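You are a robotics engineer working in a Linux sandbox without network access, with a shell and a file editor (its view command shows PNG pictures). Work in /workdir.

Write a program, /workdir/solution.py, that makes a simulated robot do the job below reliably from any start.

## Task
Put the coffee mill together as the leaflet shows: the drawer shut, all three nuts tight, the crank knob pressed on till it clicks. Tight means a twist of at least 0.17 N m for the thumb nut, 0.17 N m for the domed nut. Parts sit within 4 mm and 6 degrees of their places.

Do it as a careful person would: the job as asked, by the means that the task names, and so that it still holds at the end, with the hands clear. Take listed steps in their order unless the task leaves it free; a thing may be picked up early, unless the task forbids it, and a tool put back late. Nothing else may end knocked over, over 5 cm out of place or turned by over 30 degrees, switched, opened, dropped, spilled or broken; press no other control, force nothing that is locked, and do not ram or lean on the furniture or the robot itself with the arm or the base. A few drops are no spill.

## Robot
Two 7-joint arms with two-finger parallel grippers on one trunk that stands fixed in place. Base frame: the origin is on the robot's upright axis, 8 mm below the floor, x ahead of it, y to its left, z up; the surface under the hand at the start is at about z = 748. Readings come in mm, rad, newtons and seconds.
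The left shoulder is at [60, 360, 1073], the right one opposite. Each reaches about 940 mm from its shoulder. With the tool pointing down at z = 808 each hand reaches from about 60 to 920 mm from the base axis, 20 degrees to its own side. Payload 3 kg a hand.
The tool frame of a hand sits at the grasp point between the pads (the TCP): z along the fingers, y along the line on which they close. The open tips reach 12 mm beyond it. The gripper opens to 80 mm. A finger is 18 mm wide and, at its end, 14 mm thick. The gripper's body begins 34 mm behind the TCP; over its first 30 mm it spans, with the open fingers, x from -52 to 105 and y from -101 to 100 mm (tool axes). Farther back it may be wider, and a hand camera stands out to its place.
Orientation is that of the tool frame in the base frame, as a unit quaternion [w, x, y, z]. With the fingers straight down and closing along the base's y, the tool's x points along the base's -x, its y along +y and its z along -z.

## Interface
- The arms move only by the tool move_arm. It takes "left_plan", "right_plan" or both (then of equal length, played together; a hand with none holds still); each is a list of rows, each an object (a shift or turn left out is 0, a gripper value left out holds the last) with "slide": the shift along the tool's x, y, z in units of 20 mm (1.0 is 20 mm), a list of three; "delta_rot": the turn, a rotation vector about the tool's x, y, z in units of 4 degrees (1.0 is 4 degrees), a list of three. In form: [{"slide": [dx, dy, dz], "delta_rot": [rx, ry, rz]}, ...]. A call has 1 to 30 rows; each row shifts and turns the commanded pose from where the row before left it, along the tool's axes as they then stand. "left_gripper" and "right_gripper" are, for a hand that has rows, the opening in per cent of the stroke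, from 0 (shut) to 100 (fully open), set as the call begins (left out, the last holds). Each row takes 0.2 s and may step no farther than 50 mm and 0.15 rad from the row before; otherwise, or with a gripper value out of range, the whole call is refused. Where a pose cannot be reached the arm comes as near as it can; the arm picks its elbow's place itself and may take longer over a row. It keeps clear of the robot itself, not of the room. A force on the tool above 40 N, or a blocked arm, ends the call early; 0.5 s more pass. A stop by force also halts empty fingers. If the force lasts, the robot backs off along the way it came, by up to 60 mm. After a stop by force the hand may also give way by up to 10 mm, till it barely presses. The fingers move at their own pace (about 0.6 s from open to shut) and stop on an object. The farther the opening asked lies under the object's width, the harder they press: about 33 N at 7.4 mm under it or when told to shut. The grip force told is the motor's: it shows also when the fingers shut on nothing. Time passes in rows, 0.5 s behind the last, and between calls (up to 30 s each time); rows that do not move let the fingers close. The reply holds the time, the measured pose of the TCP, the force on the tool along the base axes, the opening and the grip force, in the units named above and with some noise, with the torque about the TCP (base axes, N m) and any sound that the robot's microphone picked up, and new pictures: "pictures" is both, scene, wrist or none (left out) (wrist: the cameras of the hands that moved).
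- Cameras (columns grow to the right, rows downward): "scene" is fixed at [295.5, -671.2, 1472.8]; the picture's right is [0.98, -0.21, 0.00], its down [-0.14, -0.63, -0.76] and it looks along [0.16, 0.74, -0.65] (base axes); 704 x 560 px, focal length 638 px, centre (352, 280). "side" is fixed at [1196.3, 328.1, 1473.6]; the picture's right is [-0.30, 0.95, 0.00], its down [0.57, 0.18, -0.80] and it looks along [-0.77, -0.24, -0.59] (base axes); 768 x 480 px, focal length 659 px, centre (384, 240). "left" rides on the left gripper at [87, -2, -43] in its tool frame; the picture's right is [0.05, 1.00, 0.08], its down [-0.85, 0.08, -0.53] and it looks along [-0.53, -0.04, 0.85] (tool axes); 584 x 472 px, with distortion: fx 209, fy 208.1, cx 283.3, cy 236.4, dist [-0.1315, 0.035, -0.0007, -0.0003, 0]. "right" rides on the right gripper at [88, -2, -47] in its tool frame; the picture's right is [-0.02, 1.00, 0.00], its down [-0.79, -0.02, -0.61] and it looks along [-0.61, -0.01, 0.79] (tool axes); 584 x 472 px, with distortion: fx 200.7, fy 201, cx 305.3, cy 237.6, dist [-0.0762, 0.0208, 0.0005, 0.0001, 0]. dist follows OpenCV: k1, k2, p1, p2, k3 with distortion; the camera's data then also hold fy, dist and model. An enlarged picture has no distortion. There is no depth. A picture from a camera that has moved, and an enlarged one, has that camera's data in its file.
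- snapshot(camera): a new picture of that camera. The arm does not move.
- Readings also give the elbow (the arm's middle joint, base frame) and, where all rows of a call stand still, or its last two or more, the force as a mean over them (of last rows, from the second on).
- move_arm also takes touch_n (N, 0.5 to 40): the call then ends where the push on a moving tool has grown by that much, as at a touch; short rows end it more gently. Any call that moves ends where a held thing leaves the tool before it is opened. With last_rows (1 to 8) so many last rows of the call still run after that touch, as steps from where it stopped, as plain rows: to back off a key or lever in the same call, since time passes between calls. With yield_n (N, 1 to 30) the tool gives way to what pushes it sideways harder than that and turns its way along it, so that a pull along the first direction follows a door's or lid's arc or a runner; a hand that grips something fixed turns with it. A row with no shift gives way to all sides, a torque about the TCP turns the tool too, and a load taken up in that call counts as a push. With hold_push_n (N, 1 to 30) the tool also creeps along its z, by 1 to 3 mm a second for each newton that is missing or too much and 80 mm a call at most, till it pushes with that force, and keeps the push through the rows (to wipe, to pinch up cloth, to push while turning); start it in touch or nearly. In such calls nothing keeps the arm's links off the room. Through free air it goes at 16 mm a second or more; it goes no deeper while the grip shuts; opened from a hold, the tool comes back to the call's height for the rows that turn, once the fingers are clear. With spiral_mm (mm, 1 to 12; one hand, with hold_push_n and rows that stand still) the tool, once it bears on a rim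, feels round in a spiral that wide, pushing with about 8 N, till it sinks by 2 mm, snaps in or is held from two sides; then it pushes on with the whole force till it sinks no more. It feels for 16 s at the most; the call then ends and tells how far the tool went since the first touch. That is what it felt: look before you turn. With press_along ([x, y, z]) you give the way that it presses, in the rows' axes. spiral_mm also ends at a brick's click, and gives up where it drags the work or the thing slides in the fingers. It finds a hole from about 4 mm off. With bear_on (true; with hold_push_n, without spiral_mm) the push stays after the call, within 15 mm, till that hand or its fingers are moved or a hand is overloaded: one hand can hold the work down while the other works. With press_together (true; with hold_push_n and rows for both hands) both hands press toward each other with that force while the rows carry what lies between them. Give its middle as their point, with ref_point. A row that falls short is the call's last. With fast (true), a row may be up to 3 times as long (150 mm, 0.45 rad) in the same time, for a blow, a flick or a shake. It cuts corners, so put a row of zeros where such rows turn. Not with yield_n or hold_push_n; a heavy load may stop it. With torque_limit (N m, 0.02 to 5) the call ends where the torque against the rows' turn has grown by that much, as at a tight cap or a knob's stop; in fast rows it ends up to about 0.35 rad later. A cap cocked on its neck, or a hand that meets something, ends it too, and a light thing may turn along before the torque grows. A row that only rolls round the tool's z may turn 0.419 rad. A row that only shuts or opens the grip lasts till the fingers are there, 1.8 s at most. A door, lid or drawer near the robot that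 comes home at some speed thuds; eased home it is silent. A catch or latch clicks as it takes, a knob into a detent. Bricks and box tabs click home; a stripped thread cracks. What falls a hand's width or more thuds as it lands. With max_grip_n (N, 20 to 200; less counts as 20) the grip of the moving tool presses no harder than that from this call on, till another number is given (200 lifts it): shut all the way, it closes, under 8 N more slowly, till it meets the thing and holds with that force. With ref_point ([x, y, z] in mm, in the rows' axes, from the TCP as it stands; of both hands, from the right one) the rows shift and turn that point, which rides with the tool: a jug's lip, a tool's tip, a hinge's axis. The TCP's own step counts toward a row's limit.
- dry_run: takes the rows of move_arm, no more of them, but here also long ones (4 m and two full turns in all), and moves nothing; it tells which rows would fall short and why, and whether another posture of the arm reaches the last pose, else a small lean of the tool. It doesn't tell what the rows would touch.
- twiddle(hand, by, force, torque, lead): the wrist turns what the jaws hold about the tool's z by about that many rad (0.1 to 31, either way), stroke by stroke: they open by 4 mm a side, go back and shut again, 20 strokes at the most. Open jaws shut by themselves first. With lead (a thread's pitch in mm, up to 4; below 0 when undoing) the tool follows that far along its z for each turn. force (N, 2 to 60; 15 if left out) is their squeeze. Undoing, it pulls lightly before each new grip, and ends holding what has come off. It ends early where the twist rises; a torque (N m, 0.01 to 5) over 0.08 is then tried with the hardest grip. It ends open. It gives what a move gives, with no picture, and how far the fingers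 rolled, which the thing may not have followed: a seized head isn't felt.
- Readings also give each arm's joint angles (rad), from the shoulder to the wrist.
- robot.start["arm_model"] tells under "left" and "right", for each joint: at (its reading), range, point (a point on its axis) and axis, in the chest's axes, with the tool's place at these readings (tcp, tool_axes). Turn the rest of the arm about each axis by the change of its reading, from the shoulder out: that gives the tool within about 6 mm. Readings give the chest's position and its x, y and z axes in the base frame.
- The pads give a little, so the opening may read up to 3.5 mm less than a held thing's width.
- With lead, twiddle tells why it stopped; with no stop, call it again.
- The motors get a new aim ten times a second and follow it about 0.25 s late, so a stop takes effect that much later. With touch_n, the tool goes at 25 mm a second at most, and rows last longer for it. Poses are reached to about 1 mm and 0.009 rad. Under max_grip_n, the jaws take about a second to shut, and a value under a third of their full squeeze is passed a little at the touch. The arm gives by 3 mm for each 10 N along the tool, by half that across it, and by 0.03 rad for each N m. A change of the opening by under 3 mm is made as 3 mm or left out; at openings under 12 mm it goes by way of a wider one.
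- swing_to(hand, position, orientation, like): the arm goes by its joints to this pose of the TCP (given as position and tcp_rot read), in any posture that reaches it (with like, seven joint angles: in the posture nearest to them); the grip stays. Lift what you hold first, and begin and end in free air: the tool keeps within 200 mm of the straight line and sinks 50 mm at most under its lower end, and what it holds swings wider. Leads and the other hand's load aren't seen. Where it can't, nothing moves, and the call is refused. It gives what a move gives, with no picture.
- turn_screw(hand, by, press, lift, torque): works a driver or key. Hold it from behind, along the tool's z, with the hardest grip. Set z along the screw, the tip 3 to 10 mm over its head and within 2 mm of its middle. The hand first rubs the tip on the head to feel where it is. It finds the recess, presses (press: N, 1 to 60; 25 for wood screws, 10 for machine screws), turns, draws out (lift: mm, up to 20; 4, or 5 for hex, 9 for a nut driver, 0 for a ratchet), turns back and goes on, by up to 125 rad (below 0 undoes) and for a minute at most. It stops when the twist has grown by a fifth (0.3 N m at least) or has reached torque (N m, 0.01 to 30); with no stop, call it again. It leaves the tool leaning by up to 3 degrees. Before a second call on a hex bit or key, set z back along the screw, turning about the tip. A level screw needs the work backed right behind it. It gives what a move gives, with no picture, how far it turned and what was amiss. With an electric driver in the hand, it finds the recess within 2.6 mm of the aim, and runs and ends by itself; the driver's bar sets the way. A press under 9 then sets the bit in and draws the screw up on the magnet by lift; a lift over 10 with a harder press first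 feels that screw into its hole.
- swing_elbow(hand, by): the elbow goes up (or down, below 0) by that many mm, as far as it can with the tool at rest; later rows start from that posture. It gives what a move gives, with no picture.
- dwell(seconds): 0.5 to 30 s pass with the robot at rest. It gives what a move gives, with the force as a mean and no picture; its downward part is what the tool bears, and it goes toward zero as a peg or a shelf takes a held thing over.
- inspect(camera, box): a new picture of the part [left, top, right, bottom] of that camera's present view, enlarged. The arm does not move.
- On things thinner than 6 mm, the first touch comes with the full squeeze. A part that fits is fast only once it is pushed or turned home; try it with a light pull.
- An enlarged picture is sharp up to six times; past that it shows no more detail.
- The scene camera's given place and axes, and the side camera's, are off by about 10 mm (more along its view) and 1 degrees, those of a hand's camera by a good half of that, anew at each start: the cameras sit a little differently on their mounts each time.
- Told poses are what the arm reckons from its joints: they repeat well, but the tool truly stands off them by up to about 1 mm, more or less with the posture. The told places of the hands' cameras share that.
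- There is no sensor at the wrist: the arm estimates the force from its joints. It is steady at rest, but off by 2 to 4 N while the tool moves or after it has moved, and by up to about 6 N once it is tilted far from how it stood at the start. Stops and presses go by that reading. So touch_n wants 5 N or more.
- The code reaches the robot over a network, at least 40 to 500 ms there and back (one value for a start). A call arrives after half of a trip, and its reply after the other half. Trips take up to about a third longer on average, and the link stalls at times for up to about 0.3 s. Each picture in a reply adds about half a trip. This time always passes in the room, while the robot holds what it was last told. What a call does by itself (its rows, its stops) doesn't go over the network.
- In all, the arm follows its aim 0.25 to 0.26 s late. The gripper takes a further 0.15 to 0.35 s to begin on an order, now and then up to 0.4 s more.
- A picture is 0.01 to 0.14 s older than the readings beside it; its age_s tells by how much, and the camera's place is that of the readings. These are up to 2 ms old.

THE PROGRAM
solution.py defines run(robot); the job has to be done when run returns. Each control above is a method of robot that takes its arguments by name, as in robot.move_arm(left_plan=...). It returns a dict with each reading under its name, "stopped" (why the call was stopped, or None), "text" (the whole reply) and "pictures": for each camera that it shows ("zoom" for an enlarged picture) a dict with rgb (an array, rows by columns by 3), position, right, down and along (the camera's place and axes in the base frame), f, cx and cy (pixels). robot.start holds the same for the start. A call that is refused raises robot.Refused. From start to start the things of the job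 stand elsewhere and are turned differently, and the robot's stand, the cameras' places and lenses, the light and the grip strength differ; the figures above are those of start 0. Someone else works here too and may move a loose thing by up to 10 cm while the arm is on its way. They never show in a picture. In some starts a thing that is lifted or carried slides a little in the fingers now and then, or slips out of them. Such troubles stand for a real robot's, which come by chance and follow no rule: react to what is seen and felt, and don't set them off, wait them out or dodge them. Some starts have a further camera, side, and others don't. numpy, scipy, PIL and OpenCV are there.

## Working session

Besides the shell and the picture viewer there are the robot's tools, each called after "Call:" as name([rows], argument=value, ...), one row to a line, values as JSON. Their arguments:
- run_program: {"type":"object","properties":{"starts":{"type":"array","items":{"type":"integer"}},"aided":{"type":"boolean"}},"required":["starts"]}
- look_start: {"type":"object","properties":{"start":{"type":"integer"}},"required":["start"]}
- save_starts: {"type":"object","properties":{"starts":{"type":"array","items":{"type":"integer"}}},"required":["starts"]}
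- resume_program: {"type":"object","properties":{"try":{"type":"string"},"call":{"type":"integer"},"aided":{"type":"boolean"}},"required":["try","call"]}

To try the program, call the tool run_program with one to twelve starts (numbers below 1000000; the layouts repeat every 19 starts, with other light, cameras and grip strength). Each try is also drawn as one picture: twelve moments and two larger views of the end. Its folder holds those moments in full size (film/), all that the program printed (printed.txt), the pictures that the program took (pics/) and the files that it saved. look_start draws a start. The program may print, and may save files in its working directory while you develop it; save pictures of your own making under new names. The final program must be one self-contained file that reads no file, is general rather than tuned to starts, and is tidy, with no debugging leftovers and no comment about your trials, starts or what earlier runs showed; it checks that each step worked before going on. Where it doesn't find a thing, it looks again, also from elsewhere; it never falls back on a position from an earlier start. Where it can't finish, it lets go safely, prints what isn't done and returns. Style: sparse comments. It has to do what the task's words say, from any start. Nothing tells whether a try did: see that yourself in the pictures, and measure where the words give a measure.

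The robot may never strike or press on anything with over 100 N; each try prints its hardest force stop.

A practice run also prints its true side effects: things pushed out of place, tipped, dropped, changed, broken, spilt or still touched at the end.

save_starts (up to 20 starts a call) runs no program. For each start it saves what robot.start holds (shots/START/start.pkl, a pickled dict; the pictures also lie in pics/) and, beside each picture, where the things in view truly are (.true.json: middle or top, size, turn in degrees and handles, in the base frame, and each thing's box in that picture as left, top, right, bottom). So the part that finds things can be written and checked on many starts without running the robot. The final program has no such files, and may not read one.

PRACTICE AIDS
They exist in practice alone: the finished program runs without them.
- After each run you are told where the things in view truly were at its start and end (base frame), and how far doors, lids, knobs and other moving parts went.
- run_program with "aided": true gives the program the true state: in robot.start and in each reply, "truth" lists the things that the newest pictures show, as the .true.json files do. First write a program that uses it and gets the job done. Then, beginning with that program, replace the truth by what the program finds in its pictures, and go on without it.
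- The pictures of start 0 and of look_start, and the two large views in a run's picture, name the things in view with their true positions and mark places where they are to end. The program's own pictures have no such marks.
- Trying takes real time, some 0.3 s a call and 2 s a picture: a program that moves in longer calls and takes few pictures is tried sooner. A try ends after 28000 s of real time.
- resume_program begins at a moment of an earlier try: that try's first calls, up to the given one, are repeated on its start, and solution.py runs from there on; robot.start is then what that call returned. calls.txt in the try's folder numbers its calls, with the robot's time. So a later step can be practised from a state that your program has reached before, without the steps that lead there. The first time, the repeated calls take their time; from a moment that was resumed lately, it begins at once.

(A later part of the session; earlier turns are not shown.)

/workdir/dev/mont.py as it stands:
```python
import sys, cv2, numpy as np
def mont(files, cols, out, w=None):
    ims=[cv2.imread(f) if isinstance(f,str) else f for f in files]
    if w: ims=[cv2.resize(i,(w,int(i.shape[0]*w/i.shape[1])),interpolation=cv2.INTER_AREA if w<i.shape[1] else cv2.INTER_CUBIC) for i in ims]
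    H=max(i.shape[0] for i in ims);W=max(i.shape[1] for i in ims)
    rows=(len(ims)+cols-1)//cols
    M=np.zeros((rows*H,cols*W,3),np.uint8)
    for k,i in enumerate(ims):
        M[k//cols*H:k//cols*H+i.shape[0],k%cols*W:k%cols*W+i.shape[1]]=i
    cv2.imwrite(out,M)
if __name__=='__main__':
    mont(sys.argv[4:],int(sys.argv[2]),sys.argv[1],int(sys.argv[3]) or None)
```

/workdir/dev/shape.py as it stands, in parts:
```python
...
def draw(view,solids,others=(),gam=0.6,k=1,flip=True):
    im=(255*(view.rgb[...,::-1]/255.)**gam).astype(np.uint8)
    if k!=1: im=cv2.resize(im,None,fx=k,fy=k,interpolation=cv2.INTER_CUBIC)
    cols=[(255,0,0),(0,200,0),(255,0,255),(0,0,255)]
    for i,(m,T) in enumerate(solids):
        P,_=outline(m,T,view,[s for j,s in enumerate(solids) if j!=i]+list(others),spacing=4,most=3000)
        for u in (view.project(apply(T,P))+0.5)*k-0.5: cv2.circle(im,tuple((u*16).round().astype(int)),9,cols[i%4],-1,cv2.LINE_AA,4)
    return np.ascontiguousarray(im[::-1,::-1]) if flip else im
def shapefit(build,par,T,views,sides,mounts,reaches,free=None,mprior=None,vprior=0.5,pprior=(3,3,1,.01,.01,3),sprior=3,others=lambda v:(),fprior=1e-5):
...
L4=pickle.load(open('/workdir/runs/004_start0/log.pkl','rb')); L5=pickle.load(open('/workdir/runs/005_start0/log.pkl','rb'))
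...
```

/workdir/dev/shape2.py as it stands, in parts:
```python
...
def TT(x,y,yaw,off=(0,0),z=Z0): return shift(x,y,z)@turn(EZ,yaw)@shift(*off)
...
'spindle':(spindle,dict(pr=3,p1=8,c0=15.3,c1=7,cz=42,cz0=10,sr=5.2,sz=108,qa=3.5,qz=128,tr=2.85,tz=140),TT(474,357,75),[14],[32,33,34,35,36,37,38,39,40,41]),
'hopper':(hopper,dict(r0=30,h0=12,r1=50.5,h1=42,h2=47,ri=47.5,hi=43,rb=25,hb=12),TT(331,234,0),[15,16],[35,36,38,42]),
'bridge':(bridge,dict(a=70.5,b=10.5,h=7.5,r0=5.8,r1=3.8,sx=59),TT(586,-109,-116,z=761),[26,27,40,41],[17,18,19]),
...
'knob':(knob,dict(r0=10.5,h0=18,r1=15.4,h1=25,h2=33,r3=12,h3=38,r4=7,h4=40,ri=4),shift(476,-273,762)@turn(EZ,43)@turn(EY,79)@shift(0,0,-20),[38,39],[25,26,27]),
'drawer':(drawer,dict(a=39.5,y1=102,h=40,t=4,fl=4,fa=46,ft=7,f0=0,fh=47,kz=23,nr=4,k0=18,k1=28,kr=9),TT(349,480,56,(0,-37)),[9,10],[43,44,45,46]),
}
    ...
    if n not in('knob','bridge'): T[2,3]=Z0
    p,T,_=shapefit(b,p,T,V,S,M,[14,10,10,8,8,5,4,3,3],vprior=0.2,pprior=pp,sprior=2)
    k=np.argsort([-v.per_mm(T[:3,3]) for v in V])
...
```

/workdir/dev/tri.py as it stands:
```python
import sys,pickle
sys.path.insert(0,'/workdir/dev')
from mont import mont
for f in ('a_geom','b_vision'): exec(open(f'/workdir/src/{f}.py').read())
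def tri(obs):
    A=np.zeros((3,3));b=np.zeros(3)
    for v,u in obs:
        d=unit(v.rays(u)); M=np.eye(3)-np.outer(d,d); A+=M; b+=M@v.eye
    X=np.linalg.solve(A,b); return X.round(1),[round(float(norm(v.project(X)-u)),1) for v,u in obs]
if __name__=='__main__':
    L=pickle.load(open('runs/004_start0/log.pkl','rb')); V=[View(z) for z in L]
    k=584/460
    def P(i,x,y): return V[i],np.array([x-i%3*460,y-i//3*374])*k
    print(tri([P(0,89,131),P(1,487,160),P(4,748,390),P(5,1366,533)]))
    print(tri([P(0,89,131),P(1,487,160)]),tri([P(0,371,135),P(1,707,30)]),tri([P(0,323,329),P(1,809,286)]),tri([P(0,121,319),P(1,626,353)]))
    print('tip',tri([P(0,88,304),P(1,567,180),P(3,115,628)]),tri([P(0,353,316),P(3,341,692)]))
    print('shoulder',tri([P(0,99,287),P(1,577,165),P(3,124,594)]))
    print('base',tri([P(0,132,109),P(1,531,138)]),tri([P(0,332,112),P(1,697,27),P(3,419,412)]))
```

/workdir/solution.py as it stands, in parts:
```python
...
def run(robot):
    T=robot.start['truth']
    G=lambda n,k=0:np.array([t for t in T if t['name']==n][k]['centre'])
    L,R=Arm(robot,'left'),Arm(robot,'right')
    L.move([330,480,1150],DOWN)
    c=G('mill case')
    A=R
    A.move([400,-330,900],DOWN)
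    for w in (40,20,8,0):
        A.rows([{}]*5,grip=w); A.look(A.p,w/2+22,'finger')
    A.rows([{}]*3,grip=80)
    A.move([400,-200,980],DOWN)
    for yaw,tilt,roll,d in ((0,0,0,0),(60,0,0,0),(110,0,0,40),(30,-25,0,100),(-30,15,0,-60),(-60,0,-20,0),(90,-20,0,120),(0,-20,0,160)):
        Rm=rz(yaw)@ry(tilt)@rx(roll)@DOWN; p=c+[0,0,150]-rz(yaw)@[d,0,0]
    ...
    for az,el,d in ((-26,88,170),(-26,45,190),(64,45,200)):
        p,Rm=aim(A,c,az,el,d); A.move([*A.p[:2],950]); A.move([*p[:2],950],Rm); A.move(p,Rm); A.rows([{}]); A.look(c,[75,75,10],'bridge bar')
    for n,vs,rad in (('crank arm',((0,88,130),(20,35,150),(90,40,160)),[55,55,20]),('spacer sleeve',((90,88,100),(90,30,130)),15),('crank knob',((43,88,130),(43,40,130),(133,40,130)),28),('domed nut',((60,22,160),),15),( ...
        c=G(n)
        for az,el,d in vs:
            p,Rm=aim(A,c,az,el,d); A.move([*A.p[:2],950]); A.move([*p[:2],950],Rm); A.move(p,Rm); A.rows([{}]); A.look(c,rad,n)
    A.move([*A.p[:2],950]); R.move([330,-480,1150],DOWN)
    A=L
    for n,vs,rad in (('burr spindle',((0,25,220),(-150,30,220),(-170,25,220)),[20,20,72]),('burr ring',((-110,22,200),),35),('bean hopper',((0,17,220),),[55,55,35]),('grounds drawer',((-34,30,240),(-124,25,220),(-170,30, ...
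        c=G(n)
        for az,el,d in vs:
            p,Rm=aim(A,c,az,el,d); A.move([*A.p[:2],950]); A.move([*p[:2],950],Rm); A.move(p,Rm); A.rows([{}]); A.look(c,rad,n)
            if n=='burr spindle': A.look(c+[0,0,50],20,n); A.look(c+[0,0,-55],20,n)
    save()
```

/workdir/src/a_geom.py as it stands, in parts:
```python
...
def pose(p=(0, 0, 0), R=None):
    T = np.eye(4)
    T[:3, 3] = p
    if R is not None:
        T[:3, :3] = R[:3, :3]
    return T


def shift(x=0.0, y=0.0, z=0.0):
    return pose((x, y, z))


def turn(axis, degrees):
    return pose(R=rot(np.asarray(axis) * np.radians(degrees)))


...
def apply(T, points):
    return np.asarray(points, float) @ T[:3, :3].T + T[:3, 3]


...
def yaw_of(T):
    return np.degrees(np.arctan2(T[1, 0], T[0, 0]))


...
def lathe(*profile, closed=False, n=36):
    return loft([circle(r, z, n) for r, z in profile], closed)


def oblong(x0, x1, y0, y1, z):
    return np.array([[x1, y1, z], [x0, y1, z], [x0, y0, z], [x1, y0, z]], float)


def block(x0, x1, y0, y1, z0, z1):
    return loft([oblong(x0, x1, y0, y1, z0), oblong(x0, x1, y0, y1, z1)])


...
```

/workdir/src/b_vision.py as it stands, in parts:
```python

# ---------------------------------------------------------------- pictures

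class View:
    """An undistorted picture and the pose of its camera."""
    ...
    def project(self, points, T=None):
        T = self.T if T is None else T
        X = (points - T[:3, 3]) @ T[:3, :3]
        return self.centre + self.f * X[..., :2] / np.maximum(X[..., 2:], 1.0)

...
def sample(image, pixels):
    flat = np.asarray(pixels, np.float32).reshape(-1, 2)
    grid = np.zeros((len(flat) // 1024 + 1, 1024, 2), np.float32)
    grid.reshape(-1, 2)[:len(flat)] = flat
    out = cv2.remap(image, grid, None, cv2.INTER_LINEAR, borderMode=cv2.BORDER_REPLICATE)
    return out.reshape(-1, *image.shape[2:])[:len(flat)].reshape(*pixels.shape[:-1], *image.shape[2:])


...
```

View /workdir/v/a.png

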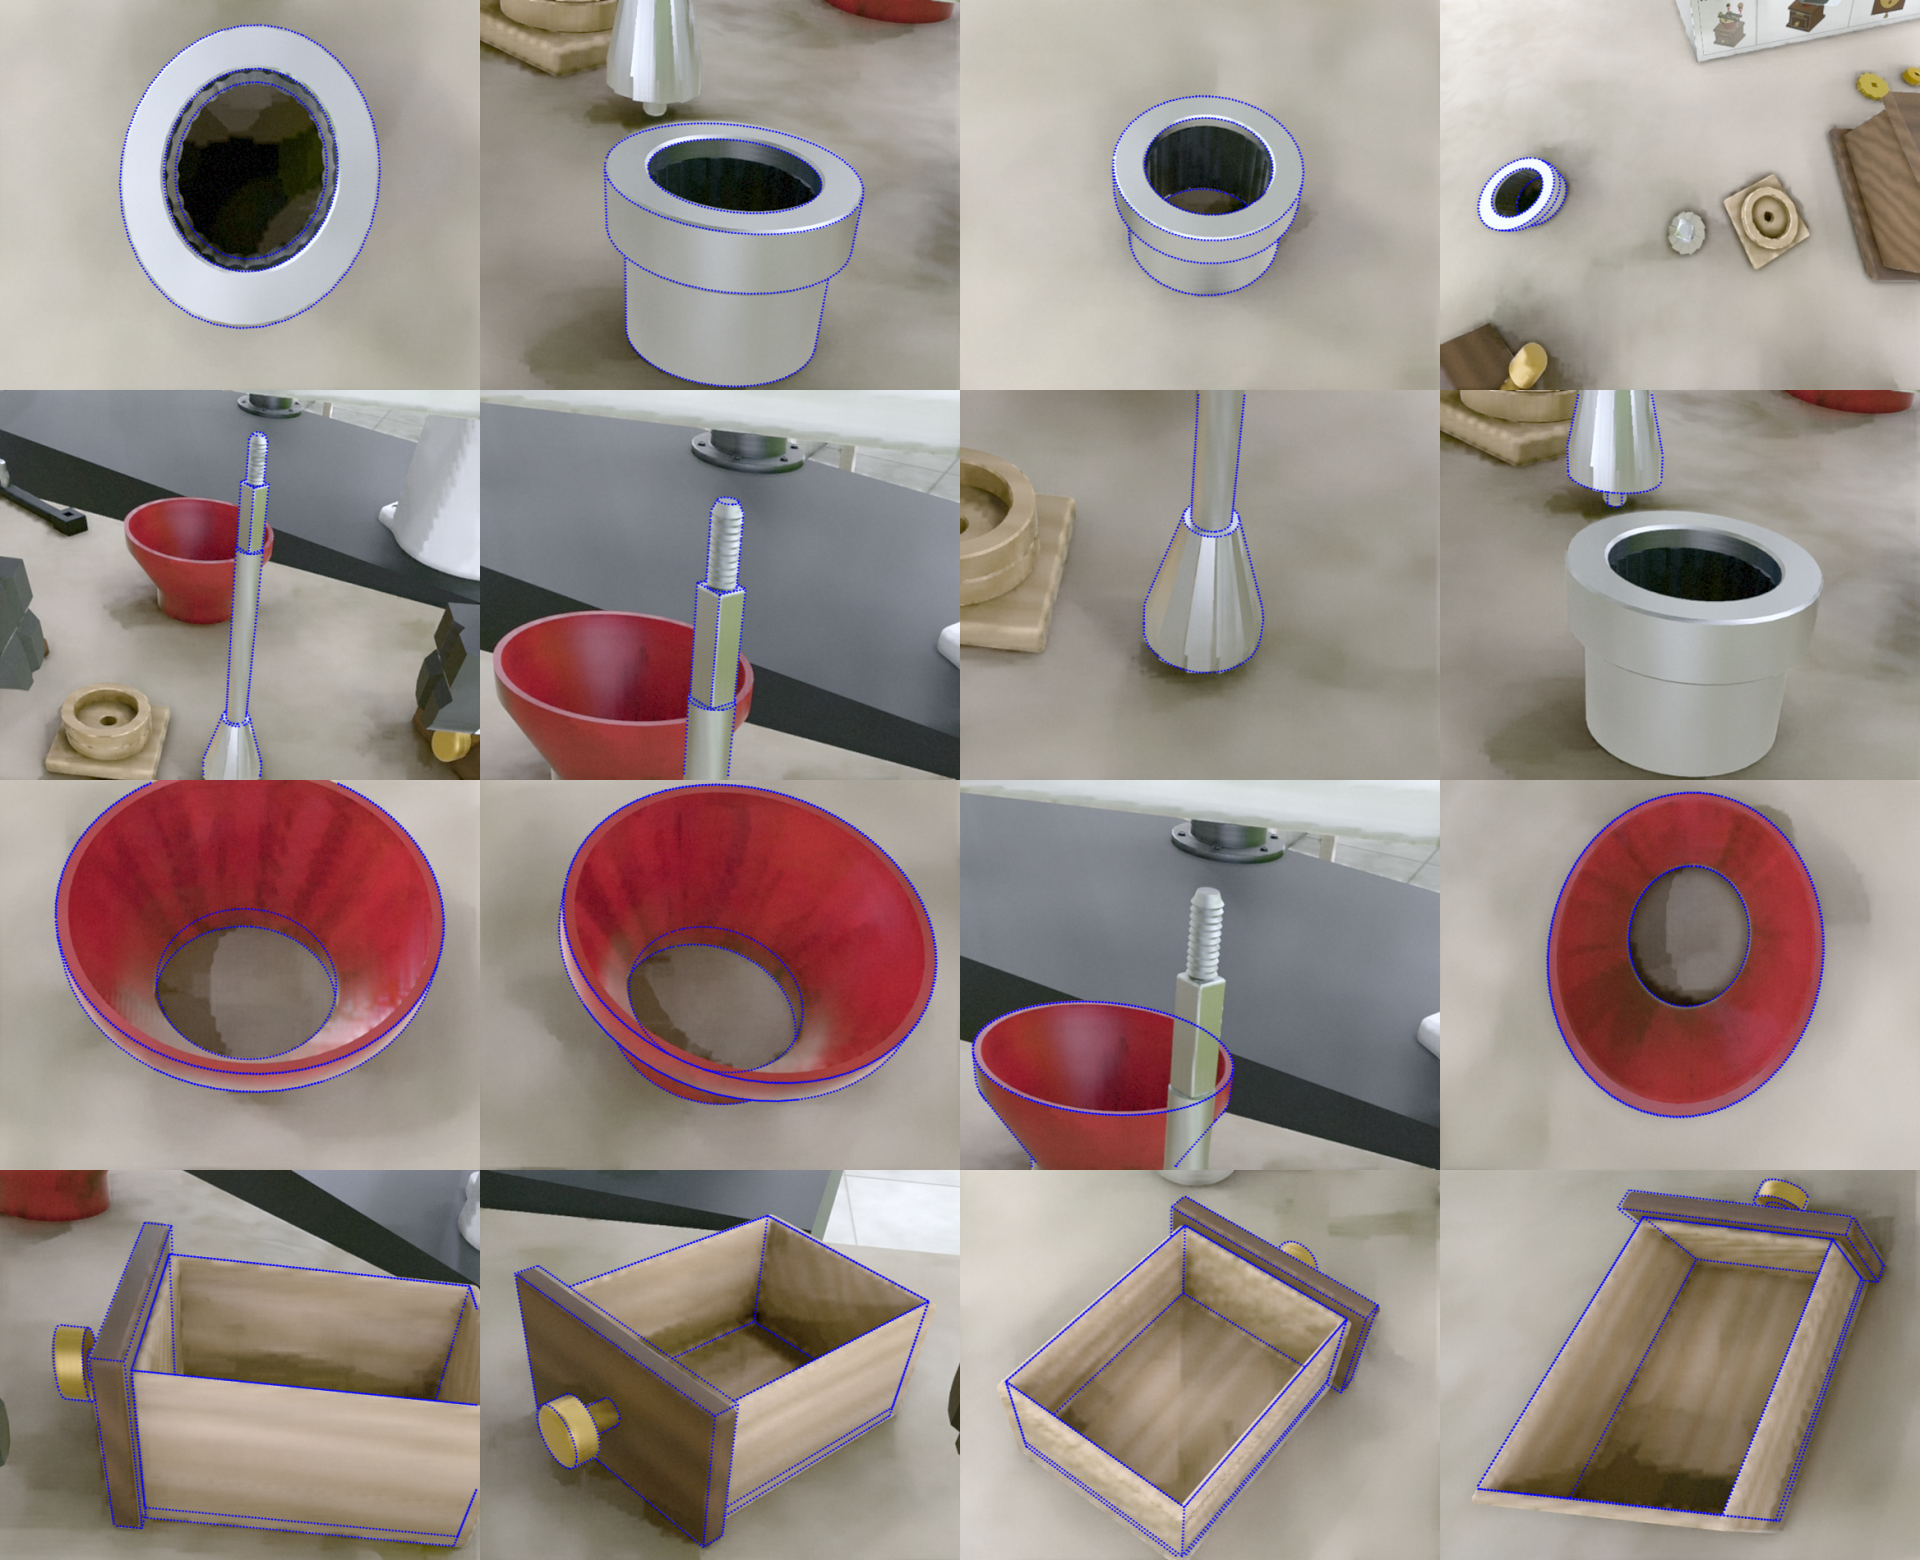

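```bash
cd /workdir; python3 - <<'E'
s=open('dev/shape2.py').read()
s=s.replace("dict(r0=30,h0=12,r1=50.5,h1=42,h2=47,ri=47.5,hi=43,rb=25,hb=12)","dict(r0=30.4,h0=13,r1=50.4,h1=40,h2=47,ri=47.3,hi=41,rb=26,hb=11)")
s=s.replace("dict(a=39.5,y1=102,h=40,t=4,fl=4,fa=46,ft=7,f0=0,fh=47,kz=23,nr=4,k0=18,k1=28,kr=9),TT(349,480,56,(0,-37))","dict(a=40.2,y1=102,h=42,t=4.2,fl=4,fa=46,ft=6.3,f0=0,fh=47,kz=24,nr=4.2,k0=19.5,k1=28,kr=9.5),TT(349,480,56.3,(0,-37))")
s=s.replace("[14,10,10,8,8,5,4,3,3],","[14,10,10,8,8,5,4,3,3] if n in('knob','lid','tnut','dnut','crank') else [5,4,4,4,3,3,3],")
open('dev/shape2.py','w').write(s)
E
python3 dev/shape2.py hopper drawer bridge lid sleeve | grep -v viewoff; cp v/a.png v/b.png;  python3 dev/shape2.py setring crank tnut dnut knob | grep -v viewoff
```

```text
== hopper
{'r0': 30.47, 'h0': 12.87, 'r1': 49.49, 'h1': 37.84, 'h2': 46.9, 'ri': 46.59, 'hi': 41.0, 'rb': 25.86, 'hb': 10.61}
pose [331.   233.67 748.69] -0.03 0.0 q [0.78, 0.7, 0.66, 0.66, 0.75, 0.72]
== drawer
{'a': 39.07, 'y1': 99.18, 'h': 41.28, 't': 1.82, 'fl': 2.75, 'fa': 44.71, 'ft': 7.83, 'f0': 0.66, 'fh': 45.63, 'kz': 23.74, 'nr': 4.1, 'k0': 19.54, 'k1': 27.56, 'kr': 9.56}
pose [379.16 459.7  748.19] 56.28 0.0 q [0.6, 0.54, 0.49, 0.6, 0.52, 0.62]
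== bridge
{'a': 70.43, 'b': 10.39, 'h': 7.14, 'r0': 5.2, 'r1': 3.43, 'sx': 59.18}
pose [ 585.93 -108.97  761.15] -116.33 0.0 q [0.77, 0.77, 0.77, 0.77, 0.77, 0.73, 0.77]
== lid
{'r0': 45.55, 'r1': 50.8, 'y0': 12.35, 'y1': 11.58, 'h0': 5.98, 'h1': 8.4, 'ky': 30.45, 'nr': 4.66, 'nz': 12.26, 'kr': 6.65, 'kz': 23.77}
pose [ 340.28 -130.22  748.12] -104.04 0.0 q [0.79, 0.77, 0.78, 0.72, 0.71]
== sleeve
{'r': 8.6, 'ri': 5.73, 'h': 12.63}
pose [335.86 -11.06 748.05] -0.05 0.0 q [0.6, 0.68, 0.66, 0.62, 0.55]
== setring
{'r1': 17.63, 'r0': 19.07, 'h': 7.57, 'q': 3.42, 'ph': 0.7, 'w1': 5.84, 'w0': 9.37}
pose [646.1  134.09 747.81] -0.38 0.0 q [0.68, 0.64, 0.61, 0.63]
== crank
{'a': 10.32, 'h': 10.64, 'q': 3.66, 'b': 6.52, 'z0': 0.96, 'z1': 6.41, 'x1': 93.26, 'px': 85.89, 'pr': 3.8, 'pz': 24.68}
pose [306.07  82.34 748.05] -97.78 0.0 q [0.74, 0.73, 0.74, 0.69, 0.69]
== tnut
{'r': 11.75, 'h': 12.08, 'r1': 9.0, 'h1': 11.97, 'ri': 3.2}
pose [ 616.35 -192.49  747.85] 0.64 0.0 q [0.53, 0.69, 0.69, 0.66, nan]
== dnut
{'r': 10.93, 'h': 11.93, 'r1': 8.0, 'h1': 12.31, 'r2': 7.5, 'h2': 14.83, 'r3': 3.66, 'h3': 18.2}
pose [ 665.23 -218.06  748.23] 0.74 0.0 q [0.64, 0.55, 0.63, 0.63]
== knob
{'r0': 10.43, 'h0': 17.73, 'r1': 15.07, 'h1': 23.7, 'h2': 34.21, 'r3': 12.71, 'h3': 37.55, 'r4': 6.21, 'h4': 39.91, 'ri': 4.76}
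pose [ 461.71 -286.52  757.91] 22.95 78.59 q [0.72, 0.7, 0.73, 0.61, 0.66]/workdir/dev/shape.py:36: RuntimeWarning: Mean of empty slice.
  q=[round(float(a.pull(b,1.0)[1].mean()),2) for a,b in zip(ms,place(x))]
numpy/_core/_methods.py:144: RuntimeWarning: invalid value encountered in scalar divide
  ret = ret.dtype.type(ret / rcount)
```

View /workdir/v/b.png

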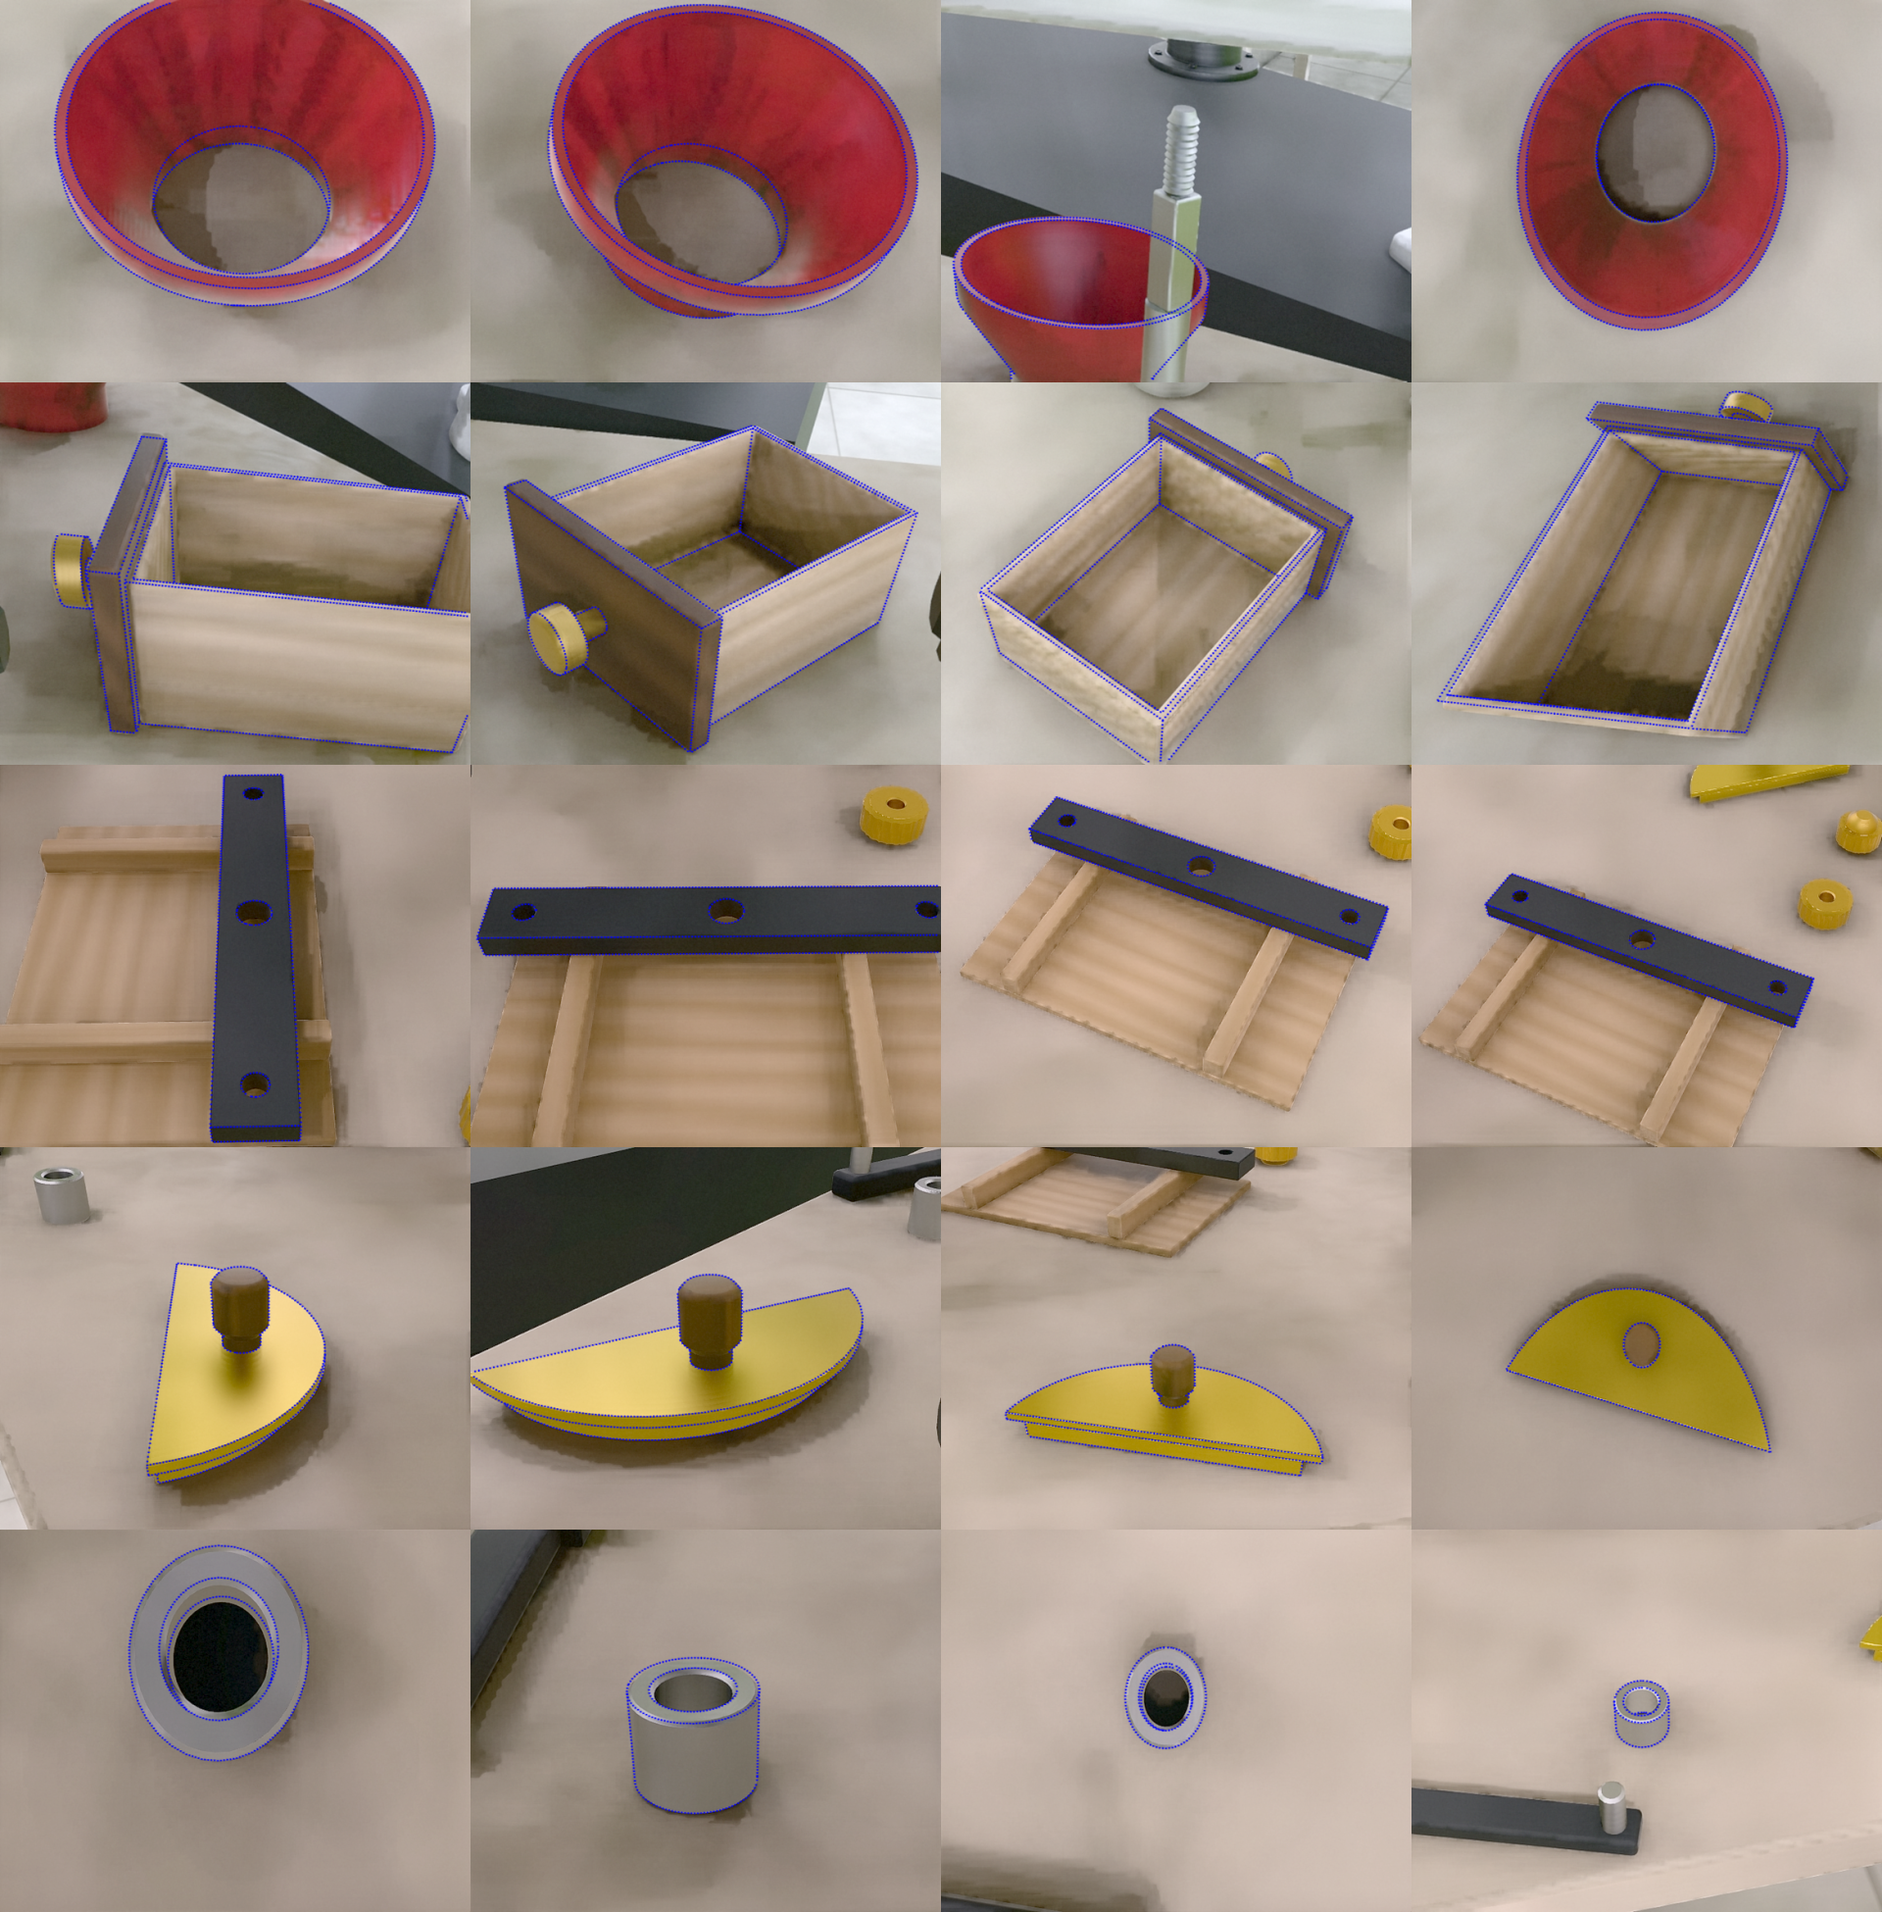

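View /workdir/v/a.png

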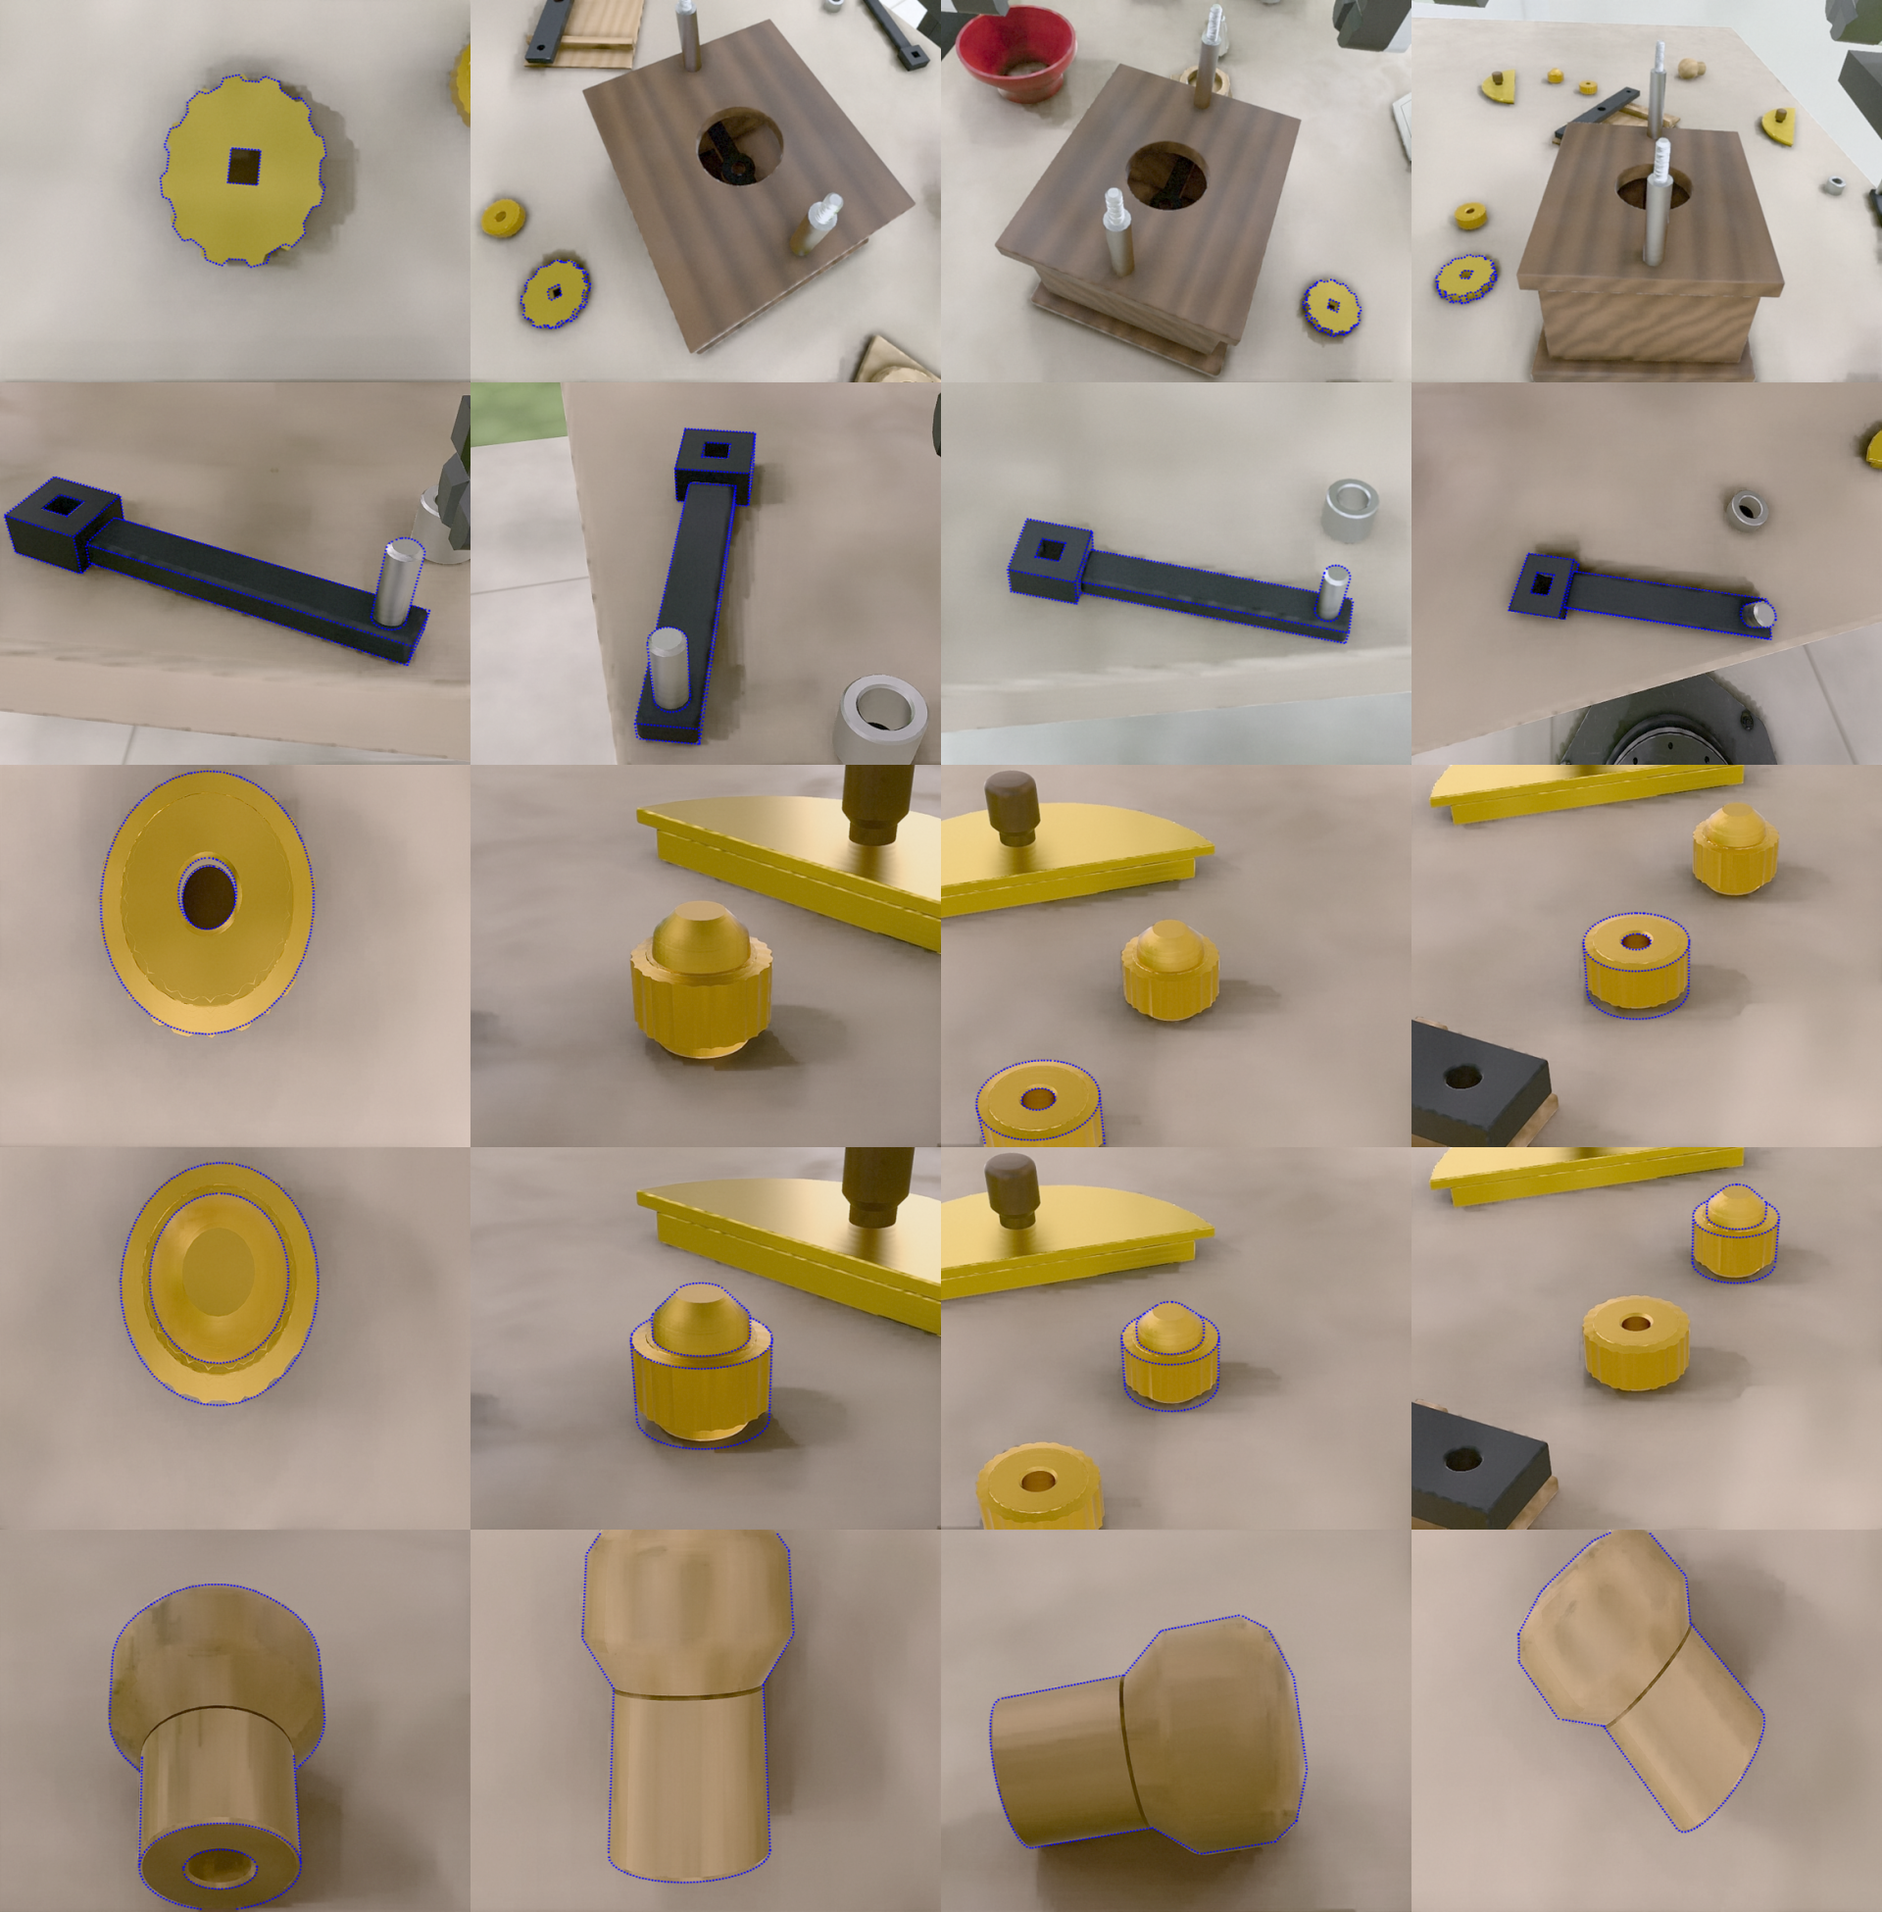

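```bash
cd /workdir; cat > dev/t.py <<'E'
from shape2 import *
def tnut(r0,h0,r,h,r1,h1,ri): return lathe((r0,0),(r0,h0),(r,h0),(r,h),(r1,h1),(ri,h1),(ri,0),closed=True)
def dnut(r0,h0,r,h,r1,h1,r2,h2,r3,h3): return lathe((r0,0),(r0,h0),(r,h0),(r,h),(r1,h1),(r2,h1),(r2,h2),(r3,h3))
ims=[]
for b,par,T,i4,i5 in ((tnut,dict(r0=7.5,h0=2.5,r=11.6,h=11.5,r1=9,h1=12.6,ri=3.2),TT(616.3,-192.5,0,z=748.05),[34,35,37,27],[]),(dnut,dict(r0=7.5,h0=2.5,r=10.6,h=11.5,r1=8.2,h1=12.5,r2=7.4,h2=15,r3=3.6,h3=18.4),TT(665.2,-218,0,z=748.05),[35,36,37],[28])):
    Z=[L4[i] for i in i4]+[L5[i] for i in i5]; V=[View(z) for z in Z]; S=[z['side'] for z in Z]
    p,T,_=shapefit(b,par,T,V,S,M,[8,8,5,4,3,3],vprior=0.2,pprior=(1,1,.1,.01,.01,2),sprior=1)
    ims.append(draw(V[1 if b is tnut else 2],[(b(**p),T)]))
# pads: intersect rays with the plane y = +-w/2 in the tool frame
for z in L5[:4]+L4[24:26]:
    v=View(z,M[z['side']]); Tt=pose(z['p'],z['R']); print(z['side'],z['w'],apply(inv(Tt),v.eye).round(1))
def pads(a,t,z0,z1,g,w): return block(-a,a,w/2+g,w/2+t,z0,z1)+block(-a,a,-w/2-t,-w/2-g,z0,z1)
for z in L5[:4]+L4[24:26]:
    v=View(z); Tt=pose(z['p'],z['R'])
    p,T,_=shapefit(pads,dict(a=8.75,t=9,z0=-8,z1=10,g=-.7,w=z['w']),Tt,[v],[z['side']],M,[16,12,8,5,4,3],free=['a','t','z0','z1','g'],vprior=1e-3,pprior=(.01,.5,.01,.01,.01,.01))
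    print((inv(Tt)@T)[:3,3].round(2))
    ims.append(draw(v,[(pads(**p),T)]))
mont(ims,4,'v/a.png',480)
for z in L5[4:12]: print(z['q'],z['p'],round(yaw_of(z['R']@np.diag([-1,1,-1]))))
print([t for z in L4+L5 for t in z['truth'] if t['name']=='leaflet'][:1])
E
python3 dev/t.py | grep -v 'viewoff\|^pose'
cat > dev/lay.py <<'E'
from tri import *
import json,glob
ims=[]
for s in range(19):
    T={}
    for f in glob.glob(f'/workdir/shots/{s}/pics/*.true.json'):
        for t in json.load(open(f))['things']: T[(t['name'],tuple(t['centre']))]=t
    st=pickle.load(open(f'/workdir/shots/{s}/start.pkl','rb')); v=View(st['pictures']['scene'])
    k=0.36; X,Y=np.meshgrid(1000-np.arange(300)/k,750-np.arange(440)/k,indexing='ij')
    im=sample(v.rgb,v.project(np.stack([X,Y,0*X+745],-1)))[...,::-1].copy()
    for t in T.values():
        M=shift(*t['centre'])@turn(EZ,t['yaw']); a,b,_=np.array(t['size'])/2
        px=lambda P:np.c_[(750-P[:,1])*k,(1000-P[:,0])*k].astype(np.int32)
        cv2.polylines(im,[px(apply(M,oblong(-a,a,-b,b,0)))],True,(255,0,0) if t['name']!='burr spindle' else (255,255,255))
        if t['name']=='mill case': cv2.polylines(im,[px(apply(M,oblong(-48,48,-195,-b,0)))],True,(0,0,255))
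    cv2.putText(im,str(s),(5,20),0,.7,(0,255,255),2); ims.append(im)
mont(ims,4,'v/b.png')
E
python3 dev/lay.py
```

```text
{'r0': 7.5, 'h0': 2.77, 'r': 11.76, 'h': 11.95, 'r1': 9.0, 'h1': 11.85, 'ri': 3.19}
{'r0': 7.47, 'h0': 3.16, 'r': 10.93, 'h': 12.26, 'r1': 8.2, 'h1': 12.63, 'r2': 7.49, 'h2': 15.15, 'r3': 3.65, 'h3': 18.53}
right 40.0 [ 91.9  -2.6 -48.1]
right 20.0 [ 91.9  -2.6 -48.1]
right 8.1 [ 91.9  -2.6 -48.1]
right 0.0 [ 91.9  -2.6 -48.1]
left 30.2 [ 89.1  -1.9 -48.1]
left 0.0 [ 89.1  -1.9 -48.1]
{'a': 8.75, 't': 9.51, 'z0': -5.38, 'z1': 9.99, 'g': 0.01, 'w': 40.0}
[0.  0.2 0. ]
{'a': 8.74, 't': 9.49, 'z0': -5.39, 'z1': 10.02, 'g': -0.01, 'w': 20.0}
[0.   0.18 0.  ]
{'a': 8.8, 't': 9.41, 'z0': -5.38, 'z1': 9.97, 'g': -0.09, 'w': 8.1}
[0.   0.19 0.  ]
{'a': 9.35, 't': 8.28, 'z0': -7.56, 'z1': 9.61, 'g': 0.01, 'w': 0.0}
[0.   0.19 0.  ]
{'a': 8.61, 't': 9.25, 'z0': -5.22, 'z1': 9.95, 'g': -0.14, 'w': 30.2}
[ 0.   -0.14  0.  ]
{'a': 8.02, 't': 8.32, 'z0': -7.93, 'z1': 10.48, 'g': -0.24, 'w': 0.0}
[ 0.   -0.14  0.  ]
[ 0.562  0.473  0.3    1.674 -0.155  1.018  0.913] [517.5 129.9 979.5] 0
[ 0.428  0.499  0.459  1.669 -0.246  1.031 -0.086] [518.1 129.2 979.3] 60
[ 0.25   0.473  0.588  1.751 -0.305  1.011 -0.962] [531.6  90.9 978.6] 110
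[ 0.476  0.087  0.37   2.363 -0.541  0.314  0.798] [431.1  79.  979.4] 30
[0.419 0.593 0.325 1.485 0.07  1.185 1.19 ] [569.8  98.7 978.6] -30
[ 0.656  0.705  0.197  1.239 -0.021  1.536  1.885] [518.  129.7 978.4] -60
[-0.007  0.192  0.653  2.19   0.284  0.613 -1.166] [518.1   9.2 979.4] 90
[ 0.592  0.143  0.492  2.204 -0.585  0.721  1.503] [358.5 128.5 979.6] 0
[{'name': 'leaflet', 'centre': [815.0, 209.0, 872.0], 'size': [393.0, 180.0, 248.0], 'yaw': -70.0, 'tilt': 0, 'foot_top_z': [748.0, 996.0]}]
```

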